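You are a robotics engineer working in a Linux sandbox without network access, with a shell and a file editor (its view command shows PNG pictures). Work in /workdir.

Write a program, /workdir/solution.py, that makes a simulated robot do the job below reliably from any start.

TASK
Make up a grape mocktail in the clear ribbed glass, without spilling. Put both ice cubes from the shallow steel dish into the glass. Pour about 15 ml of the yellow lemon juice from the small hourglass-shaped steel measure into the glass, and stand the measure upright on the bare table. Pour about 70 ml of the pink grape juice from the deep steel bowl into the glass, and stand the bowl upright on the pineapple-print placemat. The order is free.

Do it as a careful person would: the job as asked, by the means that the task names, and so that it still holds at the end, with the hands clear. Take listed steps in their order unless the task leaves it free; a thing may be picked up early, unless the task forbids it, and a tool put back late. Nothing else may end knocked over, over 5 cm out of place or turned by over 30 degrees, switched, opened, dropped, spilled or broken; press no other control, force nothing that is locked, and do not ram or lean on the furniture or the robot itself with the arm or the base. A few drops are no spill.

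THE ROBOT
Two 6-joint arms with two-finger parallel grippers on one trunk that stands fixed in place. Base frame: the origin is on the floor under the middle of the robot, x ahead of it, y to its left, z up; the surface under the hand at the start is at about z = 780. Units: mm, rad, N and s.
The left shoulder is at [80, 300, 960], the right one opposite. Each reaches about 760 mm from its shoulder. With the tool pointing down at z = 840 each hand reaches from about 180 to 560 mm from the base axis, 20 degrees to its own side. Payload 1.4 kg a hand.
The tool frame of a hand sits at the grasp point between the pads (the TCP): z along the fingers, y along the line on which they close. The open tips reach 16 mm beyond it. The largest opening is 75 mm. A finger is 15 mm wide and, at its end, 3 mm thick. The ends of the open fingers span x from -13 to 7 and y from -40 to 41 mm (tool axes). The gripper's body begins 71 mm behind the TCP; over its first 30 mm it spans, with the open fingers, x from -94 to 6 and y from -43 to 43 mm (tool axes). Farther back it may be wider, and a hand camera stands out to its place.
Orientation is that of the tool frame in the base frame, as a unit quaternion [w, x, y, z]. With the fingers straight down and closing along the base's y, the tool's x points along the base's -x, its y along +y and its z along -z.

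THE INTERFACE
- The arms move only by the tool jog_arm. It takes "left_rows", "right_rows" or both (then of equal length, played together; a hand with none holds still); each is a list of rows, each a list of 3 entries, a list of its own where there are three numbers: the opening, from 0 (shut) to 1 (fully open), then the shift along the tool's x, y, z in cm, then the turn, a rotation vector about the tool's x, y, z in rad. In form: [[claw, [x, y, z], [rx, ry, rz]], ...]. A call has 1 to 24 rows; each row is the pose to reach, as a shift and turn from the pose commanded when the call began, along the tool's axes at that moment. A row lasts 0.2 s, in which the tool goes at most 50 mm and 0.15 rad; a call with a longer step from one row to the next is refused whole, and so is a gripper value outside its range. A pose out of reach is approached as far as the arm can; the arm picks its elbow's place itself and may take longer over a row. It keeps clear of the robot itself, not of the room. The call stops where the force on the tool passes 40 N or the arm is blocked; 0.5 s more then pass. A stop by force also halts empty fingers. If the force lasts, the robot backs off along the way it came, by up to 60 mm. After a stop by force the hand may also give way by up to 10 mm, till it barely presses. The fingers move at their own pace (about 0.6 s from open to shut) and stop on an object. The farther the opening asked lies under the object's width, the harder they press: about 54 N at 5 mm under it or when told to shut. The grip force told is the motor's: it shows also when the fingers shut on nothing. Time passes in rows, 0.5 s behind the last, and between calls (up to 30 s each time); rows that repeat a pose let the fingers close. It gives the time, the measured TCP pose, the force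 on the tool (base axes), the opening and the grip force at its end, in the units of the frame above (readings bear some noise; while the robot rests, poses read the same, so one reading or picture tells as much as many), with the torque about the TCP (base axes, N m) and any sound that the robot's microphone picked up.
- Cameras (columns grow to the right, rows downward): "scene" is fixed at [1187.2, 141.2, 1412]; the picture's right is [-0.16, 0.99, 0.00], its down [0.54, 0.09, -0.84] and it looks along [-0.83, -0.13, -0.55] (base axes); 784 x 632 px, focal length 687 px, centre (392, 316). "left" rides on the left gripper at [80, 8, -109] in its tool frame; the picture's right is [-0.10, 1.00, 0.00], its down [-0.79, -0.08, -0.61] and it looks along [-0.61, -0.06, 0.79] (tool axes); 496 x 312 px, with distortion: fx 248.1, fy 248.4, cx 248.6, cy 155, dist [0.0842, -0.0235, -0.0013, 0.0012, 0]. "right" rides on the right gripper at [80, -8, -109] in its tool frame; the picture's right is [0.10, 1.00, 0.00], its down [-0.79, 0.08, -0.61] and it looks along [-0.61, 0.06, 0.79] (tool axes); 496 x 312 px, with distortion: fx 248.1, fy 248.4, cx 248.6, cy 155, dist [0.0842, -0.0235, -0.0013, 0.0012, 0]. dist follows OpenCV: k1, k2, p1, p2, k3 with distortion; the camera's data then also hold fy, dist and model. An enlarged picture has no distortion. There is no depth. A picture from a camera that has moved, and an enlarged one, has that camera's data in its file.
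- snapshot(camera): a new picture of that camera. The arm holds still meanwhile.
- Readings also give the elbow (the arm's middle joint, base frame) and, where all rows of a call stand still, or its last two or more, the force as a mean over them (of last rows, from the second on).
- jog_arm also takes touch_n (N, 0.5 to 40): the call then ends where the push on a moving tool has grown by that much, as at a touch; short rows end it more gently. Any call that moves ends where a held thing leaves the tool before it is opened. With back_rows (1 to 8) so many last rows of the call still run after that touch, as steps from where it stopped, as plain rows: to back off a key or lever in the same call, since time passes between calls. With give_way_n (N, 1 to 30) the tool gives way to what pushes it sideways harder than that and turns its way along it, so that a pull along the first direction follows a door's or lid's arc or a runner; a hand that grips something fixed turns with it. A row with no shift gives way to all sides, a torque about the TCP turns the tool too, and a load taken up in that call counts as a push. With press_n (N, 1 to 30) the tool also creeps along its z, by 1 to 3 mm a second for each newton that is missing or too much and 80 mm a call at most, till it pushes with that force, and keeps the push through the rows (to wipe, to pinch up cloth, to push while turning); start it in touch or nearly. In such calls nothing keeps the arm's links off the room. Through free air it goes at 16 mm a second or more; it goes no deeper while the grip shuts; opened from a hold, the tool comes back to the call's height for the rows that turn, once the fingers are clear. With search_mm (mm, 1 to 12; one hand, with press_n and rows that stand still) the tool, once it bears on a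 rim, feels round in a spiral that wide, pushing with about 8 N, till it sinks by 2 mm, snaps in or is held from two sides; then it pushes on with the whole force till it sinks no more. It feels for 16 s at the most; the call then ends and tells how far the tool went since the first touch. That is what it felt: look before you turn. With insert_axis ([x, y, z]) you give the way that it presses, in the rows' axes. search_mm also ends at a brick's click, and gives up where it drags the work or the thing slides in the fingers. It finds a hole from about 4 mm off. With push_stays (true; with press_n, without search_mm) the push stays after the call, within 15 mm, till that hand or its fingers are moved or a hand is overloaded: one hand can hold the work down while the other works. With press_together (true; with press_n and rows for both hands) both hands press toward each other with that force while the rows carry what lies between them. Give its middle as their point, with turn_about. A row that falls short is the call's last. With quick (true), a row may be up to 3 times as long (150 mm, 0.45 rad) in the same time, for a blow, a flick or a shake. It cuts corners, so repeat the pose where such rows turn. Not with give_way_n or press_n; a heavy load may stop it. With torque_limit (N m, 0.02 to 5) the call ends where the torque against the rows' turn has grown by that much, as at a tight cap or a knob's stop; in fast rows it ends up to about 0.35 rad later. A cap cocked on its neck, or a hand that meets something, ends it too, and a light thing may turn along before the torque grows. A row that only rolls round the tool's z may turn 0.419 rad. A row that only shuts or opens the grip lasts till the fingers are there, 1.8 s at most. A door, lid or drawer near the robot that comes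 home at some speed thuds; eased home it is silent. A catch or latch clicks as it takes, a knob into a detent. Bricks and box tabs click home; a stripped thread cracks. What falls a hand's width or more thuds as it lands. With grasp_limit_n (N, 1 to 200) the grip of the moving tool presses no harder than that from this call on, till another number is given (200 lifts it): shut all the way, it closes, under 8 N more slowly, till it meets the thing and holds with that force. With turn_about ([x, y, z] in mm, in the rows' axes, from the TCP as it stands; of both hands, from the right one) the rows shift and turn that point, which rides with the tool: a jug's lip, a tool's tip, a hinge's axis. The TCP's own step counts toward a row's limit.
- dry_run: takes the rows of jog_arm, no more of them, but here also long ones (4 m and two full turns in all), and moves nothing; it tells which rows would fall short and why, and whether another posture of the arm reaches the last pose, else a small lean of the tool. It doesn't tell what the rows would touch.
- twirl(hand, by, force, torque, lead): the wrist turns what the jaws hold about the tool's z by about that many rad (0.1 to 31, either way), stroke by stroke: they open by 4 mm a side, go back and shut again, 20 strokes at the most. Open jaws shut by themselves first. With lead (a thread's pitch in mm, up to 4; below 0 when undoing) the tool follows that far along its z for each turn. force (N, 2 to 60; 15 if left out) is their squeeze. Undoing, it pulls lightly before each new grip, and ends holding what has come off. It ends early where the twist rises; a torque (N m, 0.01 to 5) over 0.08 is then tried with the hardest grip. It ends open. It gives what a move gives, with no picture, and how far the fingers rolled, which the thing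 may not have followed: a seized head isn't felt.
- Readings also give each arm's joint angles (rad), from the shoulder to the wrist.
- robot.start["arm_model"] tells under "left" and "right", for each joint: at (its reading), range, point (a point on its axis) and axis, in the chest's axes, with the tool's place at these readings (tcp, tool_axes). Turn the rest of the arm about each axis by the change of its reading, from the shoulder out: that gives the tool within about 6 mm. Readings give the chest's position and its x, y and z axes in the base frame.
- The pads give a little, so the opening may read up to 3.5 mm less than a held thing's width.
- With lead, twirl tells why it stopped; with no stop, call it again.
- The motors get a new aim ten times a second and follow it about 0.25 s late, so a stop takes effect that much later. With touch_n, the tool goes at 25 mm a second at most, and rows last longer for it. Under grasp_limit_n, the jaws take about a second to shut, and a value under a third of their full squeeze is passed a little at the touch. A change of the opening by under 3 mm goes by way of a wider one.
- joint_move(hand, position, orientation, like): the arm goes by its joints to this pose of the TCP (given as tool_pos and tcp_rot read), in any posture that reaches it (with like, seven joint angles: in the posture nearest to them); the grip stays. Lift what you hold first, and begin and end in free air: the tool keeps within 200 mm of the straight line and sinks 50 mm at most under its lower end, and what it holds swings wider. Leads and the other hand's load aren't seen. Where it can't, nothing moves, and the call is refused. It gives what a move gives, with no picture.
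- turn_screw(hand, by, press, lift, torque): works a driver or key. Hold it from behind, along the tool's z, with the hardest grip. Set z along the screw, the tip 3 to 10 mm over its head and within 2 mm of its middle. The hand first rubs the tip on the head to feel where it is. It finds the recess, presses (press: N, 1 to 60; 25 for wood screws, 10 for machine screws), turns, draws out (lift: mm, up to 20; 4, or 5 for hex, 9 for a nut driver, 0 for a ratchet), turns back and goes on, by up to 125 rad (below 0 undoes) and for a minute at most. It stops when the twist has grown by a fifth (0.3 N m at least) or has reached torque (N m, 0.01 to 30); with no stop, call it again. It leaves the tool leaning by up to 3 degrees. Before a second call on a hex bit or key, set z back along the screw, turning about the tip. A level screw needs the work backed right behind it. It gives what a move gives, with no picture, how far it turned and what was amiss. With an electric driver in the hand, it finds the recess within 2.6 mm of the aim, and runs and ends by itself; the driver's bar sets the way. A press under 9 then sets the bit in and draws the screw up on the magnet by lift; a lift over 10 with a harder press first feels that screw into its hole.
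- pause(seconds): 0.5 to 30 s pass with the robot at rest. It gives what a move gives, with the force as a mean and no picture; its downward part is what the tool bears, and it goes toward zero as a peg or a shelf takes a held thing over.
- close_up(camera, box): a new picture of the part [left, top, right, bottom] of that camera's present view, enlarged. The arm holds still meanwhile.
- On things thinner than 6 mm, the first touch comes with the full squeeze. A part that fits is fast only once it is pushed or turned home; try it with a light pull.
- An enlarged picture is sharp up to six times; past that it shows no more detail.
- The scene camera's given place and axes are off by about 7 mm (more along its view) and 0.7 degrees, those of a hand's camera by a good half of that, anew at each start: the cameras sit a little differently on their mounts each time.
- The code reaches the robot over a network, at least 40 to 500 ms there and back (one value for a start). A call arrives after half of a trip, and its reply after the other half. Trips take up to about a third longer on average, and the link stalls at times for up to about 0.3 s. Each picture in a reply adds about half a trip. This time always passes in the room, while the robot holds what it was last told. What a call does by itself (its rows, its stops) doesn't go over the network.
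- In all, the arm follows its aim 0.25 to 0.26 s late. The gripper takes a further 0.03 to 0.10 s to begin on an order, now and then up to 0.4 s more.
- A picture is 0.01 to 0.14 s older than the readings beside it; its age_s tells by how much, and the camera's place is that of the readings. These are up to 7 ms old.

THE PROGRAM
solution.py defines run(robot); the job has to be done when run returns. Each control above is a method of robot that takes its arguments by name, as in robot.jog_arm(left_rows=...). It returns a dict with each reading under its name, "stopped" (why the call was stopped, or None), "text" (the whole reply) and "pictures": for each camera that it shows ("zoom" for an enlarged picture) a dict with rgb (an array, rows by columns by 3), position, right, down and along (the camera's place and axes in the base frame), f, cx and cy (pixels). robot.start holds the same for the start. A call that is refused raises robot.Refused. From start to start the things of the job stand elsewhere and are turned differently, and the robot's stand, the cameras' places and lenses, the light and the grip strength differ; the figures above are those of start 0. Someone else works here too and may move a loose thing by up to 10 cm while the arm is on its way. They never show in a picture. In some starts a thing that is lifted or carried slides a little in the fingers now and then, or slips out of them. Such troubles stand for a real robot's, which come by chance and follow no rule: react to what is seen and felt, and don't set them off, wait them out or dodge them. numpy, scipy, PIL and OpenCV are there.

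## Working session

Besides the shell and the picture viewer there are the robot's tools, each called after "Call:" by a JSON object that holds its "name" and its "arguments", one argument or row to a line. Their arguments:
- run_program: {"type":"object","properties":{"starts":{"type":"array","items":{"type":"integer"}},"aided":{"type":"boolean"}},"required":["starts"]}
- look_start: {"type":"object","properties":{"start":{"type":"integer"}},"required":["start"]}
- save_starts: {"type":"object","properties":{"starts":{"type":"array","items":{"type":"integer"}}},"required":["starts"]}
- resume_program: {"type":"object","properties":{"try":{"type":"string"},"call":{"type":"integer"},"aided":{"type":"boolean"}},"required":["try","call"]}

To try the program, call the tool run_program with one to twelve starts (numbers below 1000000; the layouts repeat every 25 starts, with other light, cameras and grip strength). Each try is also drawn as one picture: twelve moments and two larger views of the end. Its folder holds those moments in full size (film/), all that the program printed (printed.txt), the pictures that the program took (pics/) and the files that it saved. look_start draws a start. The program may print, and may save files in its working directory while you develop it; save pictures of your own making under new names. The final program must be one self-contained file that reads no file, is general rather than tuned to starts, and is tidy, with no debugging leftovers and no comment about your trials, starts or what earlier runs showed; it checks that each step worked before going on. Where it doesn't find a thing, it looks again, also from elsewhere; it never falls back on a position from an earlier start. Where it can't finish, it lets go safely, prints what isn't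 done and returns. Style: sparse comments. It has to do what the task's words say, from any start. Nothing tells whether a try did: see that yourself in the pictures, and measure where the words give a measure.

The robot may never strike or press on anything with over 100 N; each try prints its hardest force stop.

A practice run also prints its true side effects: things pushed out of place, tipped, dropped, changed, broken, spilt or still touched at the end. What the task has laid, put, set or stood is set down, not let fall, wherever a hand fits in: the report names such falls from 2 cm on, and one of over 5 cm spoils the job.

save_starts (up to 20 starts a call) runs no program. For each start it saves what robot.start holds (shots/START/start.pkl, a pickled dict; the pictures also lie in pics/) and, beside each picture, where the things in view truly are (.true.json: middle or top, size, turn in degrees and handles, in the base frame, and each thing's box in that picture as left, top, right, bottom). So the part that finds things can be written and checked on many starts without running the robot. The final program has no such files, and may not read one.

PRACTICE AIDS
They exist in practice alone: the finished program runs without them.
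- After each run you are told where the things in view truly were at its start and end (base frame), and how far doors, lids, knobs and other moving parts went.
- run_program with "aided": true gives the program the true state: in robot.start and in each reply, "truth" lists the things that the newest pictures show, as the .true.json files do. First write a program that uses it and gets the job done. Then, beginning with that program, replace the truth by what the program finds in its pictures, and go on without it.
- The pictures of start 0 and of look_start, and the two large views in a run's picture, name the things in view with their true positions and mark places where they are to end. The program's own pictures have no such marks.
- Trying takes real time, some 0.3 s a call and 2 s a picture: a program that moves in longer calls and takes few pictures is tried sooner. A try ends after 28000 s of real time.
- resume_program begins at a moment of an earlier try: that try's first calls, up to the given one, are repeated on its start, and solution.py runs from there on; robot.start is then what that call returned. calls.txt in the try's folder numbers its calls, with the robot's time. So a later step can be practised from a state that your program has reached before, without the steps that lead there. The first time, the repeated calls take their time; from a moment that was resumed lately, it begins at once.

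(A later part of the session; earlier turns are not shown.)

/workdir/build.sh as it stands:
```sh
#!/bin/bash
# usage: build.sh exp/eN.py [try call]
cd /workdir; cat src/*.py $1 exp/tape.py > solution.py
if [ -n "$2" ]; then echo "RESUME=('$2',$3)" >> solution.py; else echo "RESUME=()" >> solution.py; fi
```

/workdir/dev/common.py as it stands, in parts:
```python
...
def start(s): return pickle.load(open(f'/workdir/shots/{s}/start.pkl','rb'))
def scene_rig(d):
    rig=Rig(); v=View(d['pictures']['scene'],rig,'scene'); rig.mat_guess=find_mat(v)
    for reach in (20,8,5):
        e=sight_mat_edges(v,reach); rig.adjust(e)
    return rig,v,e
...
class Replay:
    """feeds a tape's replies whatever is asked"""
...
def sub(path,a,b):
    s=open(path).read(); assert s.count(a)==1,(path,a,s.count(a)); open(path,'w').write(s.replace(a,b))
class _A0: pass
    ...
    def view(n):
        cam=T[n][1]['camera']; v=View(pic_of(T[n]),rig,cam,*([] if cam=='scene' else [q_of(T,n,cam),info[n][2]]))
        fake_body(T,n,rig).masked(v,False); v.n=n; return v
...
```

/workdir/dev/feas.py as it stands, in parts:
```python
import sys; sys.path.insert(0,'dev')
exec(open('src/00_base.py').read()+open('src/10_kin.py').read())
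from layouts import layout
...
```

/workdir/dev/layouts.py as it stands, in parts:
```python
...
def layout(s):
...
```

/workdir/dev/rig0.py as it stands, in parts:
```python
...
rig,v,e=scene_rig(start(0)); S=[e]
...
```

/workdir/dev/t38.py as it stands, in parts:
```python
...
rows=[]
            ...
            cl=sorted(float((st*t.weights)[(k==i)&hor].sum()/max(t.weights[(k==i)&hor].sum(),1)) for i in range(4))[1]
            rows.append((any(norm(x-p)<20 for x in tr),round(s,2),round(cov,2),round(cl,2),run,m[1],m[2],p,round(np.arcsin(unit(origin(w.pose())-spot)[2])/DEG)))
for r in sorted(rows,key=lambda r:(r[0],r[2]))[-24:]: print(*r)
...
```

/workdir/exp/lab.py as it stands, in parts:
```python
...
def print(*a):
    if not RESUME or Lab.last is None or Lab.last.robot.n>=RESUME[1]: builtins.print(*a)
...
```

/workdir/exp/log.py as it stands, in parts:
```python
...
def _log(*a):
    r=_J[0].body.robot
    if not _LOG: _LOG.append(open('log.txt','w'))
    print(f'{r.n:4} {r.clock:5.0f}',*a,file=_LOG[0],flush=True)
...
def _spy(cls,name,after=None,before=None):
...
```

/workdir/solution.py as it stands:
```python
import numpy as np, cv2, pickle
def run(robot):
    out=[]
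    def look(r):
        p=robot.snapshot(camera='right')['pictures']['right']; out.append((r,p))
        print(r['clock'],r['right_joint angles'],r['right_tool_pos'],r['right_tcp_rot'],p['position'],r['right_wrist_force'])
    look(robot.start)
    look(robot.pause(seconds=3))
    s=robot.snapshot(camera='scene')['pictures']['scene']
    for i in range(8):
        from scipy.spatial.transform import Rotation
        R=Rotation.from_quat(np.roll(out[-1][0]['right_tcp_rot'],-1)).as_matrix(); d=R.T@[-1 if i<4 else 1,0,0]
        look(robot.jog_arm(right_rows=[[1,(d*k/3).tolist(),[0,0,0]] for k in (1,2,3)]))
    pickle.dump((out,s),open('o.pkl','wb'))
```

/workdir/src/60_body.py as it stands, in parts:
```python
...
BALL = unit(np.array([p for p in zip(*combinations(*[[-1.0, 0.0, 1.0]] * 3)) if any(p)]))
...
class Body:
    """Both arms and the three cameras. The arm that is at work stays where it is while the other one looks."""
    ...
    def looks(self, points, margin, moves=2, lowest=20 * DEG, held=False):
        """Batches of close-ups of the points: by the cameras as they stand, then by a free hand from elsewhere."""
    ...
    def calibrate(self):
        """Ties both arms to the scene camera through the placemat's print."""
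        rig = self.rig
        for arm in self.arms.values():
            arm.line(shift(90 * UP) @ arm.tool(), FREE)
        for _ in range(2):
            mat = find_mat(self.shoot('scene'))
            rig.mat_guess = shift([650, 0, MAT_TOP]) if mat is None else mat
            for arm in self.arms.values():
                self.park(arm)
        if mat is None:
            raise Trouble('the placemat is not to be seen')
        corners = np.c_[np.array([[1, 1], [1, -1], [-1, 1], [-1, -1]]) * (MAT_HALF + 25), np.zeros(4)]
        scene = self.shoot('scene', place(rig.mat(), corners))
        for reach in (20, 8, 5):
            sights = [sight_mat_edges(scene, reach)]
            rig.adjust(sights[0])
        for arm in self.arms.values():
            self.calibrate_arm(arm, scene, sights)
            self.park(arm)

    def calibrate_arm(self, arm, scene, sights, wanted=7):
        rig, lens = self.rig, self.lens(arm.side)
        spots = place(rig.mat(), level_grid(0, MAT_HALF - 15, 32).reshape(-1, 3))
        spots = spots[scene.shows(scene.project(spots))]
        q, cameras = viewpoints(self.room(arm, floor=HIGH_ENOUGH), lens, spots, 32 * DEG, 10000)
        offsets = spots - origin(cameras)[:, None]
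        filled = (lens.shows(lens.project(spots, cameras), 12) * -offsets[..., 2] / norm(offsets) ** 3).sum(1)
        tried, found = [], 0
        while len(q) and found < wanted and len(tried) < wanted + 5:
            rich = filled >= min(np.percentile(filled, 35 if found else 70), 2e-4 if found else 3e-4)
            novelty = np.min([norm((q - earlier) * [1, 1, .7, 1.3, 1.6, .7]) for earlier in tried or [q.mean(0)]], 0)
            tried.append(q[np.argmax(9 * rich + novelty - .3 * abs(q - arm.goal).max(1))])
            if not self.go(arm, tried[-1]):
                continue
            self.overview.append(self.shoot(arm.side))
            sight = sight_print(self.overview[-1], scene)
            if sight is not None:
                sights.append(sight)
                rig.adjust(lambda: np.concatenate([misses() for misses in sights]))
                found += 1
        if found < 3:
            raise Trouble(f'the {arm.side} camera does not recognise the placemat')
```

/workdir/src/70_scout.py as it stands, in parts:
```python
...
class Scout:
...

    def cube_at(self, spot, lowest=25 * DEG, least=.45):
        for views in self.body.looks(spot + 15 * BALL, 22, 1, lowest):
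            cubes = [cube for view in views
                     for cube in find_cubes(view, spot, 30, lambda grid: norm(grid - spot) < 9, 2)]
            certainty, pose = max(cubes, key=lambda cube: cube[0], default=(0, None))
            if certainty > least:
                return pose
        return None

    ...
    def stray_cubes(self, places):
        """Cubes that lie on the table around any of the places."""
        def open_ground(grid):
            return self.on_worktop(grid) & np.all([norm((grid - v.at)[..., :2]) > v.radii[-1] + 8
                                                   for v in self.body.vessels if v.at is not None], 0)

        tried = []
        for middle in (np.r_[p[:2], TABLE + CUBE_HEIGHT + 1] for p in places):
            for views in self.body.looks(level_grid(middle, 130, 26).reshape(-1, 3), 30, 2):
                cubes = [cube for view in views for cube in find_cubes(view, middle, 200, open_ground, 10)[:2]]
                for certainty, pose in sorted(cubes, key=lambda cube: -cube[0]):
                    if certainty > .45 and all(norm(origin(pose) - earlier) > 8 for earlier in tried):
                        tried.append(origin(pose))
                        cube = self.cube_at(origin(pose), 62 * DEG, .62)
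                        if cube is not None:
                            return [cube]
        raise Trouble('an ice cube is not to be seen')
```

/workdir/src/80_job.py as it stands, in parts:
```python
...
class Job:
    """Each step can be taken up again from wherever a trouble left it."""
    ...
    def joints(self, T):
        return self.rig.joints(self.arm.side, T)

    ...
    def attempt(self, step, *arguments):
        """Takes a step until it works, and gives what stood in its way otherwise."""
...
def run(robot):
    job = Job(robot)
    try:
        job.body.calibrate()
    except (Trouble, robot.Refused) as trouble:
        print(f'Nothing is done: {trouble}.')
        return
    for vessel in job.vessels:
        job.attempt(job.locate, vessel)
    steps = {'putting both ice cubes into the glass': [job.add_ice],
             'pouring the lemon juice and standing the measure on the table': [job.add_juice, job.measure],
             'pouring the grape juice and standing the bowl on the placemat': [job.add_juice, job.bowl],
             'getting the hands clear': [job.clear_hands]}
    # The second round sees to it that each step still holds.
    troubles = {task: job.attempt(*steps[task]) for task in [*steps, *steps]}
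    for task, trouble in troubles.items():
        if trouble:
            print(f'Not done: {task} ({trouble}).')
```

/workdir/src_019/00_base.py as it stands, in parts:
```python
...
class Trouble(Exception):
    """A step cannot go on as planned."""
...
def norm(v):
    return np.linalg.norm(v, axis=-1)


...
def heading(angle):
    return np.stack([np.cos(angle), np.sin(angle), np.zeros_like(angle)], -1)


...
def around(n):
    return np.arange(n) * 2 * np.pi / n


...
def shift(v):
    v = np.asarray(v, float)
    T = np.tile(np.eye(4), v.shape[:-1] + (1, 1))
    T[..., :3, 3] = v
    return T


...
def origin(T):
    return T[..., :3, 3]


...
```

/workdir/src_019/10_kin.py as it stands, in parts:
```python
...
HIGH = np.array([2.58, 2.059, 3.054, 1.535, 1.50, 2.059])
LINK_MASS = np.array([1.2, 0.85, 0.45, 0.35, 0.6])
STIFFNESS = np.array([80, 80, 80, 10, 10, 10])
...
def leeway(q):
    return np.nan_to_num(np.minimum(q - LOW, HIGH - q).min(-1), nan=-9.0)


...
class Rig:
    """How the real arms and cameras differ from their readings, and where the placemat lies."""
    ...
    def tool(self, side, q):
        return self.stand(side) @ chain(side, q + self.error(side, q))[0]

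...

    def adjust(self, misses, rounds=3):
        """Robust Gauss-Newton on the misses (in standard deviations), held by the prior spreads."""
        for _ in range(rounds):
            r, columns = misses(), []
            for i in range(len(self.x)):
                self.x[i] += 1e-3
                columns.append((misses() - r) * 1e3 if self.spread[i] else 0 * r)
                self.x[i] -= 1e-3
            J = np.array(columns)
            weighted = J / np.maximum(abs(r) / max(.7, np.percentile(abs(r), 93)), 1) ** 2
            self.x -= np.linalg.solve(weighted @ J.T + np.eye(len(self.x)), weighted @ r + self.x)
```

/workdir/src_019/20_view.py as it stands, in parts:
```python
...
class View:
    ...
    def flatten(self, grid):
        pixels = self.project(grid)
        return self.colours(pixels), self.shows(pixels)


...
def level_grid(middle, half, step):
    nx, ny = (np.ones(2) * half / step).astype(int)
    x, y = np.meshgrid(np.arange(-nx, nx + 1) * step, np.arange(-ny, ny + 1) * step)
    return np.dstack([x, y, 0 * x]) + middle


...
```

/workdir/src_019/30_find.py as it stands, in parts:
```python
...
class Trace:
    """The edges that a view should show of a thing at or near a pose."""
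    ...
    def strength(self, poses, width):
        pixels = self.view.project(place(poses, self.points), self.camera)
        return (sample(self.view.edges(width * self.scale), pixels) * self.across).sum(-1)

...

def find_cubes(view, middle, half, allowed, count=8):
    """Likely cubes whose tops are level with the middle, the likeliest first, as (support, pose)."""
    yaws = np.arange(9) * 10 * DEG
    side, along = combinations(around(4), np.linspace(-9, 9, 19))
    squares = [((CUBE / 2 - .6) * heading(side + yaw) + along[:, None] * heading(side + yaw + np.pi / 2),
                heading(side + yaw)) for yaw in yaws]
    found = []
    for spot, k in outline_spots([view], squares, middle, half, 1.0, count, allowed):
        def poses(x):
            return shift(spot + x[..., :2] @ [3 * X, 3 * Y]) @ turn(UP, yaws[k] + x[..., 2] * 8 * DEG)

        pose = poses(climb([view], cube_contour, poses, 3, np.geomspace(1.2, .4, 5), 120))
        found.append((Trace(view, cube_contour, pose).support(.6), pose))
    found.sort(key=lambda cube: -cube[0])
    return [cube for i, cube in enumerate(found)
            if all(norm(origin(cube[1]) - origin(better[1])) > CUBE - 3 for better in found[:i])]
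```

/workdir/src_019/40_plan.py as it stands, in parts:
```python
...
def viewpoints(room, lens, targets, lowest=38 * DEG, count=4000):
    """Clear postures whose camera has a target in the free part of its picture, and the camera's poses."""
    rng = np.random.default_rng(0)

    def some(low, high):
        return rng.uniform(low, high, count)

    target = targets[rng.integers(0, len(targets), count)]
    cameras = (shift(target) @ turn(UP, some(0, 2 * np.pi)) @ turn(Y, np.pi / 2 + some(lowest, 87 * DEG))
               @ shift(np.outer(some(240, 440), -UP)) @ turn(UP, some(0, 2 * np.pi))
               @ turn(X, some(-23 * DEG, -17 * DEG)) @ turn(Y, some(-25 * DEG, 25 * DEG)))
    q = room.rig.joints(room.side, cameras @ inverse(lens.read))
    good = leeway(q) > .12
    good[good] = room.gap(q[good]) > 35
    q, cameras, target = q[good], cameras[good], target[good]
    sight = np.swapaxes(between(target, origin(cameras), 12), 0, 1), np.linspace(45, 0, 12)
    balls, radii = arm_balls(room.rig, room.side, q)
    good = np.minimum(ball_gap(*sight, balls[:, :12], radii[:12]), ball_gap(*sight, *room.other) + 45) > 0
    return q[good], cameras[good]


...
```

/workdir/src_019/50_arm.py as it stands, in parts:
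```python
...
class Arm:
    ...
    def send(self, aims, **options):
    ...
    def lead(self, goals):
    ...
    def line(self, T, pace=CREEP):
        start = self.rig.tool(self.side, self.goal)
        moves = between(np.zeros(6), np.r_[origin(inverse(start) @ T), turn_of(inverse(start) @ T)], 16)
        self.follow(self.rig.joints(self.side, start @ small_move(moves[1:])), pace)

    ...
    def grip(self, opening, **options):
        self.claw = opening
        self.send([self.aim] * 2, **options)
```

```bash
cd /workdir && export OMP_NUM_THREADS=1; cp -r src src_024; python - <<'E'
import sys; sys.path.insert(0,'dev')
from ed import *
sub('src/10_kin.py','''    def adjust(self, misses, rounds=3):
        """Robust Gauss-Newton on the misses (in standard deviations), held by the prior spreads."""
''','''    def adjust(self, sights, rounds=3):
        """Robust Gauss-Newton on the sights' misses (in standard deviations); gives the strain that remains."""
        def misses():
            return np.concatenate([sight() for sight in sights])

''')
sub('src/10_kin.py','''weighted @ r + self.x)
''','''weighted @ r + self.x)
        return norm(np.r_[misses(), self.x])

    def explains(self, sights):
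        return norm(self.x) < 11 and all(np.mean(sight() ** 2) < 1 for sight in sights)
''')
sub('src/60_body.py','rig.adjust(sights[0])','rig.adjust(sights)')
sub('src/60_body.py','''        rig = self.rig
        for arm in self.arms.values():
            arm.line(shift(90 * UP) @ arm.tool(), FREE)
''','''        rig = self.rig
        rig.x[:], self.overview = 0, []
        for arm in self.arms.values():
            arm.line(shift(max(TABLE + 190 - origin(arm.tool())[2], 0) * UP) @ arm.tool(), FREE)
''')
sub('src/60_body.py','''            self.calibrate_arm(arm, scene, sights)
''','''            sights += self.calibrate_arm(arm, scene, sights)
''')
sub('src/60_body.py','''        tried, found = [], 0
        while len(q) and found < wanted and len(tried) < wanted + 5:
''','''        tried, found = [], []
        while len(q) and len(found) < wanted and len(tried) < wanted + 5:
''')
sub('src/60_body.py','''                sights.append(sight)
                rig.adjust(lambda: np.concatenate([misses() for misses in sights]))
                found += 1
        if found < 3:
            raise Trouble(f'the {arm.side} camera does not recognise the placemat')
''','''                found.append(sight)
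                rig.adjust(sights + found)
            while len(found) > 2 and not rig.explains(found):
                found = min((found[:i] + found[i + 1:] for i in range(len(found))),
                            key=lambda rest: rig.adjust(sights + rest))
                rig.adjust(sights + found)
        if len(found) < 3:
            raise Trouble(f'the {arm.side} camera does not recognise the placemat')
        return found
''')
sub('src/30_find.py','''def find_cubes(''','''def looks_like_ice(view, pose):
    """Whether a supposed cube has a pale top, and edges on at least three sides."""
    trace = Trace(view, cube_contour, pose)
    sides = (trace.points @ heading(around(4)).T > CUBE / 2 - 1) * trace.weights[:, None]
    strengths = trace.strength(pose, .6) @ sides / np.maximum(sides.sum(0), 1)
    top, _ = view.flatten(level_grid(origin(pose), 8, 1))
    return np.sort(strengths)[1] > .35 and np.percentile(top.min(-1), 25) > 110


def find_cubes(''')
sub('src/70_scout.py','''    def cube_at(self, spot, lowest=25 * DEG, least=.45):
        for views in self.body.looks(spot + 15 * BALL, 22, 1, lowest):
            cubes = [cube for view in views
                     for cube in find_cubes(view, spot, 30, lambda grid: norm(grid - spot) < 9, 2)]
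            certainty, pose = max(cubes, key=lambda cube: cube[0], default=(0, None))
            if certainty > least:
''','''    def cube_at(self, spot, doubted=False):
        for views in self.body.looks(spot + 15 * BALL, 22, 1, (62 if doubted else 25) * DEG):
            cubes = [(certainty, pose) for view in views
                     for certainty, pose in find_cubes(view, spot, 30, lambda grid: norm(grid - spot) < 9, 2)
                     if not doubted or certainty > .62 and looks_like_ice(view, pose)]
            certainty, pose = max(cubes, key=lambda cube: cube[0], default=(0, None))
            if certainty > .45:
''')
sub('src/70_scout.py','self.cube_at(origin(pose), 62 * DEG, .62)','self.cube_at(origin(pose), doubted=True)')
sub('src/80_job.py','''    try:
        job.body.calibrate()
    except (Trouble, robot.Refused) as trouble:
''','''    trouble = job.attempt(job.body.calibrate)
    if trouble:
''')
sub('dev/common.py','rig.adjust(e)','rig.adjust([e])')
sub('dev/t38.py',"            rows.append((any","            if looks_like_ice(w,P) or any(norm(x-p)<20 for x in tr): rows.append((any")
sub('dev/t38.py',"round(cl,2),run","looks_like_ice(w,P),run")
E
cd dev; (python t38.py 024_start29 024_start30 024_start31 024_start32 | grep -v "scene" > /tmp/a.txt &  cat > t45.py <<'E'
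from common import *
import common
Body.calibrate_arm.__defaults__=(7,)
for run in sys.argv[1:]:
    R=Replay(run); j=Job(R); ex=Rig.explains
    def e(s,S): o=ex(s,S); print(R.n,o,'chi %.0f'%(s.x@s.x),np.round([np.sqrt((m()**2).mean()) for m in S],1)) if R.n>24 else 0; return o
    Rig.explains=e
    try: j.body.calibrate()
    except AssertionError as x: print('tape ends')
    Rig.explains=ex
E
python t45.py 024_start35 024_start30 019_start10; wait); cat /tmp/a.txt
```

```text
32 False chi 81 [0.4 0.5 3.2]
tape ends
30 True chi 24 [0.2 0.2 0.2]
32 True chi 26 [0.2 0.2 0.2 0.2]
35 True chi 26 [0.2 0.2 0.2 0.2 0.1]
37 False chi 27 [0.2 0.3 0.3 0.3 0.2 4.7]
37 True chi 26 [0.2 0.2 0.2 0.2 0.1]
39 True chi 27 [0.2 0.3 0.2 0.2 0.1 0.2]
tape ends
31 True chi 30 [0.2 0.1 0.2]
33 False chi 38 [0.2 0.2 0.3 2. ]
33 True chi 30 [0.2 0.1 0.2]
35 True chi 31 [0.2 0.2 0.2 0.1]
37 True chi 30 [0.2 0.2 0.2 0.1 0.3]
39 True chi 31 [0.2 0.2 0.2 0.2 0.3 0.3]
tape ends
False 0.69 113.11 True 024_start31 left 247 [277.0, 225.0] 72
False 0.64 153.0 True 024_start32 left 192 [242.0, -1.0] 68
False 0.61 171.39 True 024_start31 left 141 [262.0, 202.0] 77
False 0.56 219.2 True 024_start31 left 561 [525.0, 201.0] 87
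False 0.56 226.08 True 024_start31 left 158 [525.0, 201.0] 87
True 0.63 178.95 True 024_start29 left 154 [477.0, 91.0] 57
True 1.03 191.5 True 024_start29 left 145 [482.0, 94.0] 87
True 0.7 211.69 True 024_start30 left 138 [341.0, 222.0] 81
True 0.81 224.35 True 024_start30 left 148 [340.0, 223.0] 57
True 0.76 242.83 True 024_start30 left 137 [342.0, 222.0] 80
22
```

```bash
cd /workdir && export OMP_NUM_THREADS=1; cd dev; cat > t46.py <<'E'
from common import *
R=Replay('024_start35'); j=Job(R); ad=Rig.adjust
def a(s,S): o=ad(s,S); print(R.n,len(S),'strain %.1f chi %.0f'%(o,s.x@s.x),np.round([np.sqrt((m()**2).mean()) for m in S[8:]],1)) if R.n>24 else 0; return o
Rig.adjust=a
try: j.body.calibrate()
except AssertionError as x: print('tape ends')
E
python t46.py; cd ..; python - <<'E'
import sys; sys.path.insert(0,'dev')
from ed import *
sub('src/70_scout.py','certainty > .62 and','certainty > .66 and')
sub('src/30_find.py','25) > 110','25) > 125')
sub('src/40_plan.py','''    good = leeway(q) > .12
''','''    good = (leeway(q) > .12) & (q[:, 2] > STEADY_ELBOW)
''')
sub('src/10_kin.py','''LINK_MASS =''','''STEADY_ELBOW = .85
LINK_MASS =''')
E
python dev/lint.py; cat dev/layouts.py | head -30
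```

```text
27 9 strain 9.0 chi 35 [0.1]
30 10 strain 15.2 chi 75 [0.3 0.7]
32 11 strain 35.6 chi 81 [0.4 0.5 3.2]
32 10 strain 8.7 chi 26 [0.1 0.2]
32 10 strain 19.6 chi 60 [1.  0.7]
32 10 strain 13.9 chi 82 [0.3 0.5]
32 10 strain 8.7 chi 26 [0.1 0.2]
tape ends
undefined set()
unused set()
unknown attrs set()
long [] 1733
import json,numpy as np
def layout(s):
    T={}
    for c in ('scene','left','right'):
        for t in json.load(open(f'/workdir/shots/{s}/pics/000_{c}.true.json'))['things']:
            T.setdefault(t['name'],{})[tuple(t.get('centre',t.get('top')))]=t
    one=lambda n:np.array(list(T[n])[0][:2])
    mat=list(T['pineapple print placemat'].values())[0]; o=np.array(mat['own_corners'])
    e=(o[3]-o[0])[:2]; yaw=np.round(np.arctan2(e[1],e[0])/np.pi*4)*np.pi/4; c=np.array(mat['centre'][:2])
    R=np.array([[np.cos(yaw),-np.sin(yaw)],[np.sin(yaw),np.cos(yaw)]])
    return dict(glass=one('ribbed glass'),measure=one('spirit measure'),bowl=one('steel bowl'),mat=c,yaw=yaw,dish=c+R@[-278,170],
       cubes=[(*(c+R@[-309,197]),np.radians(-104)+yaw),(*(c+R@[-240,145]),np.radians(-3)+yaw)])
```

```bash
cd /workdir && export OMP_NUM_THREADS=1; python - <<'E'
import sys; sys.path.insert(0,'dev')
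from layouts import *
tab={s:np.r_[layout(s%25)['glass'],layout(s%25)['bowl']].tolist() for s in range(42,54)}
open('exp/faults2.py','w').write('''

# ---- development only: injected stops ----
_TAB=%r
_F={42:('touch',),43:('drop_cube','',1),44:('pour','measure',1),45:('pour','bowl',1),46:('stand','bowl',2),47:('calibrate','',9),48:('take','bowl',3),49:('stand','measure',2),
    50:('slip',),51:('take_cube','',2),52:(None,),53:(None,)}
_S={}
def _setup(o,s,r):
    t={x['name']:x.get('centre') for x in r.start['truth']}; key=np.r_[t['ribbed glass'][:2],t['steel bowl'][:2]]
    k=min(_TAB,key=lambda k:norm(np.array(_TAB[k])-key)); _S.clear(); _S.update(f=_F[k],left=None); print('fault',k,_F[k])
    jog=r.jog_arm
    def cut(**kw):
        if _S['left'] is not None and (not s.body.at_work or s.body.at_work.side+'_rows' in kw):
            _S['left']-=1
            if _S['left']==0:
                out=jog(**{k:v[:len(v)//2+1] if k.endswith('_rows') else v for k,v in kw.items()}); _log('FAULT cut'); return dict(out,stopped='cut short')
        return jog(**kw)
    r.jog_arm=cut
_spy(Job,'__init__',_setup)
def _before(name):
    def f(s,*a):
        F=_S['f']
        if F[0]==name and (getattr(a[0],'name','') if a else '')==F[1] and _S['left'] is None: _S['left']=F[2]
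    return f
for _n in ('take_cube','drop_cube','take','pour','stand'): _spy(Job,_n,None,_before(_n))
_spy(Body,'calibrate',None,_before('calibrate'))
def _press(arm,op,**k):
    if _S['f'][0]=='touch' and k and not _S.get('done'):
        _S['done']=1; _log('FAULT press'); arm.send(arm.lead(arm.rig.joints(arm.side,shift(np.outer(np.linspace(5,60,12),-UP))@arm.tool())),touch_n=5)
_spy(Arm,'grip',None,_press)
def _slip(arm,T,*a):
    if _S['f'][0]=='slip' and len(arm.cargo) and not _S.get('done'):
        _S['done']=1; arm.line(shift(35*UP)@arm.tool()); arm.grip(31); arm.grip(0); _S['left']=1
_spy(Arm,'line',None,_slip)
_spy(Arm,'regain',lambda o,s,l:(_log('regained',s.q/DEG,s.goal/DEG),print('regained',(s.q-s.goal)/DEG)))
'''%tab)
E
./build.sh "exp/log.py exp/faults2.py"; python -c "import solution"
```

```text
(no output)
```

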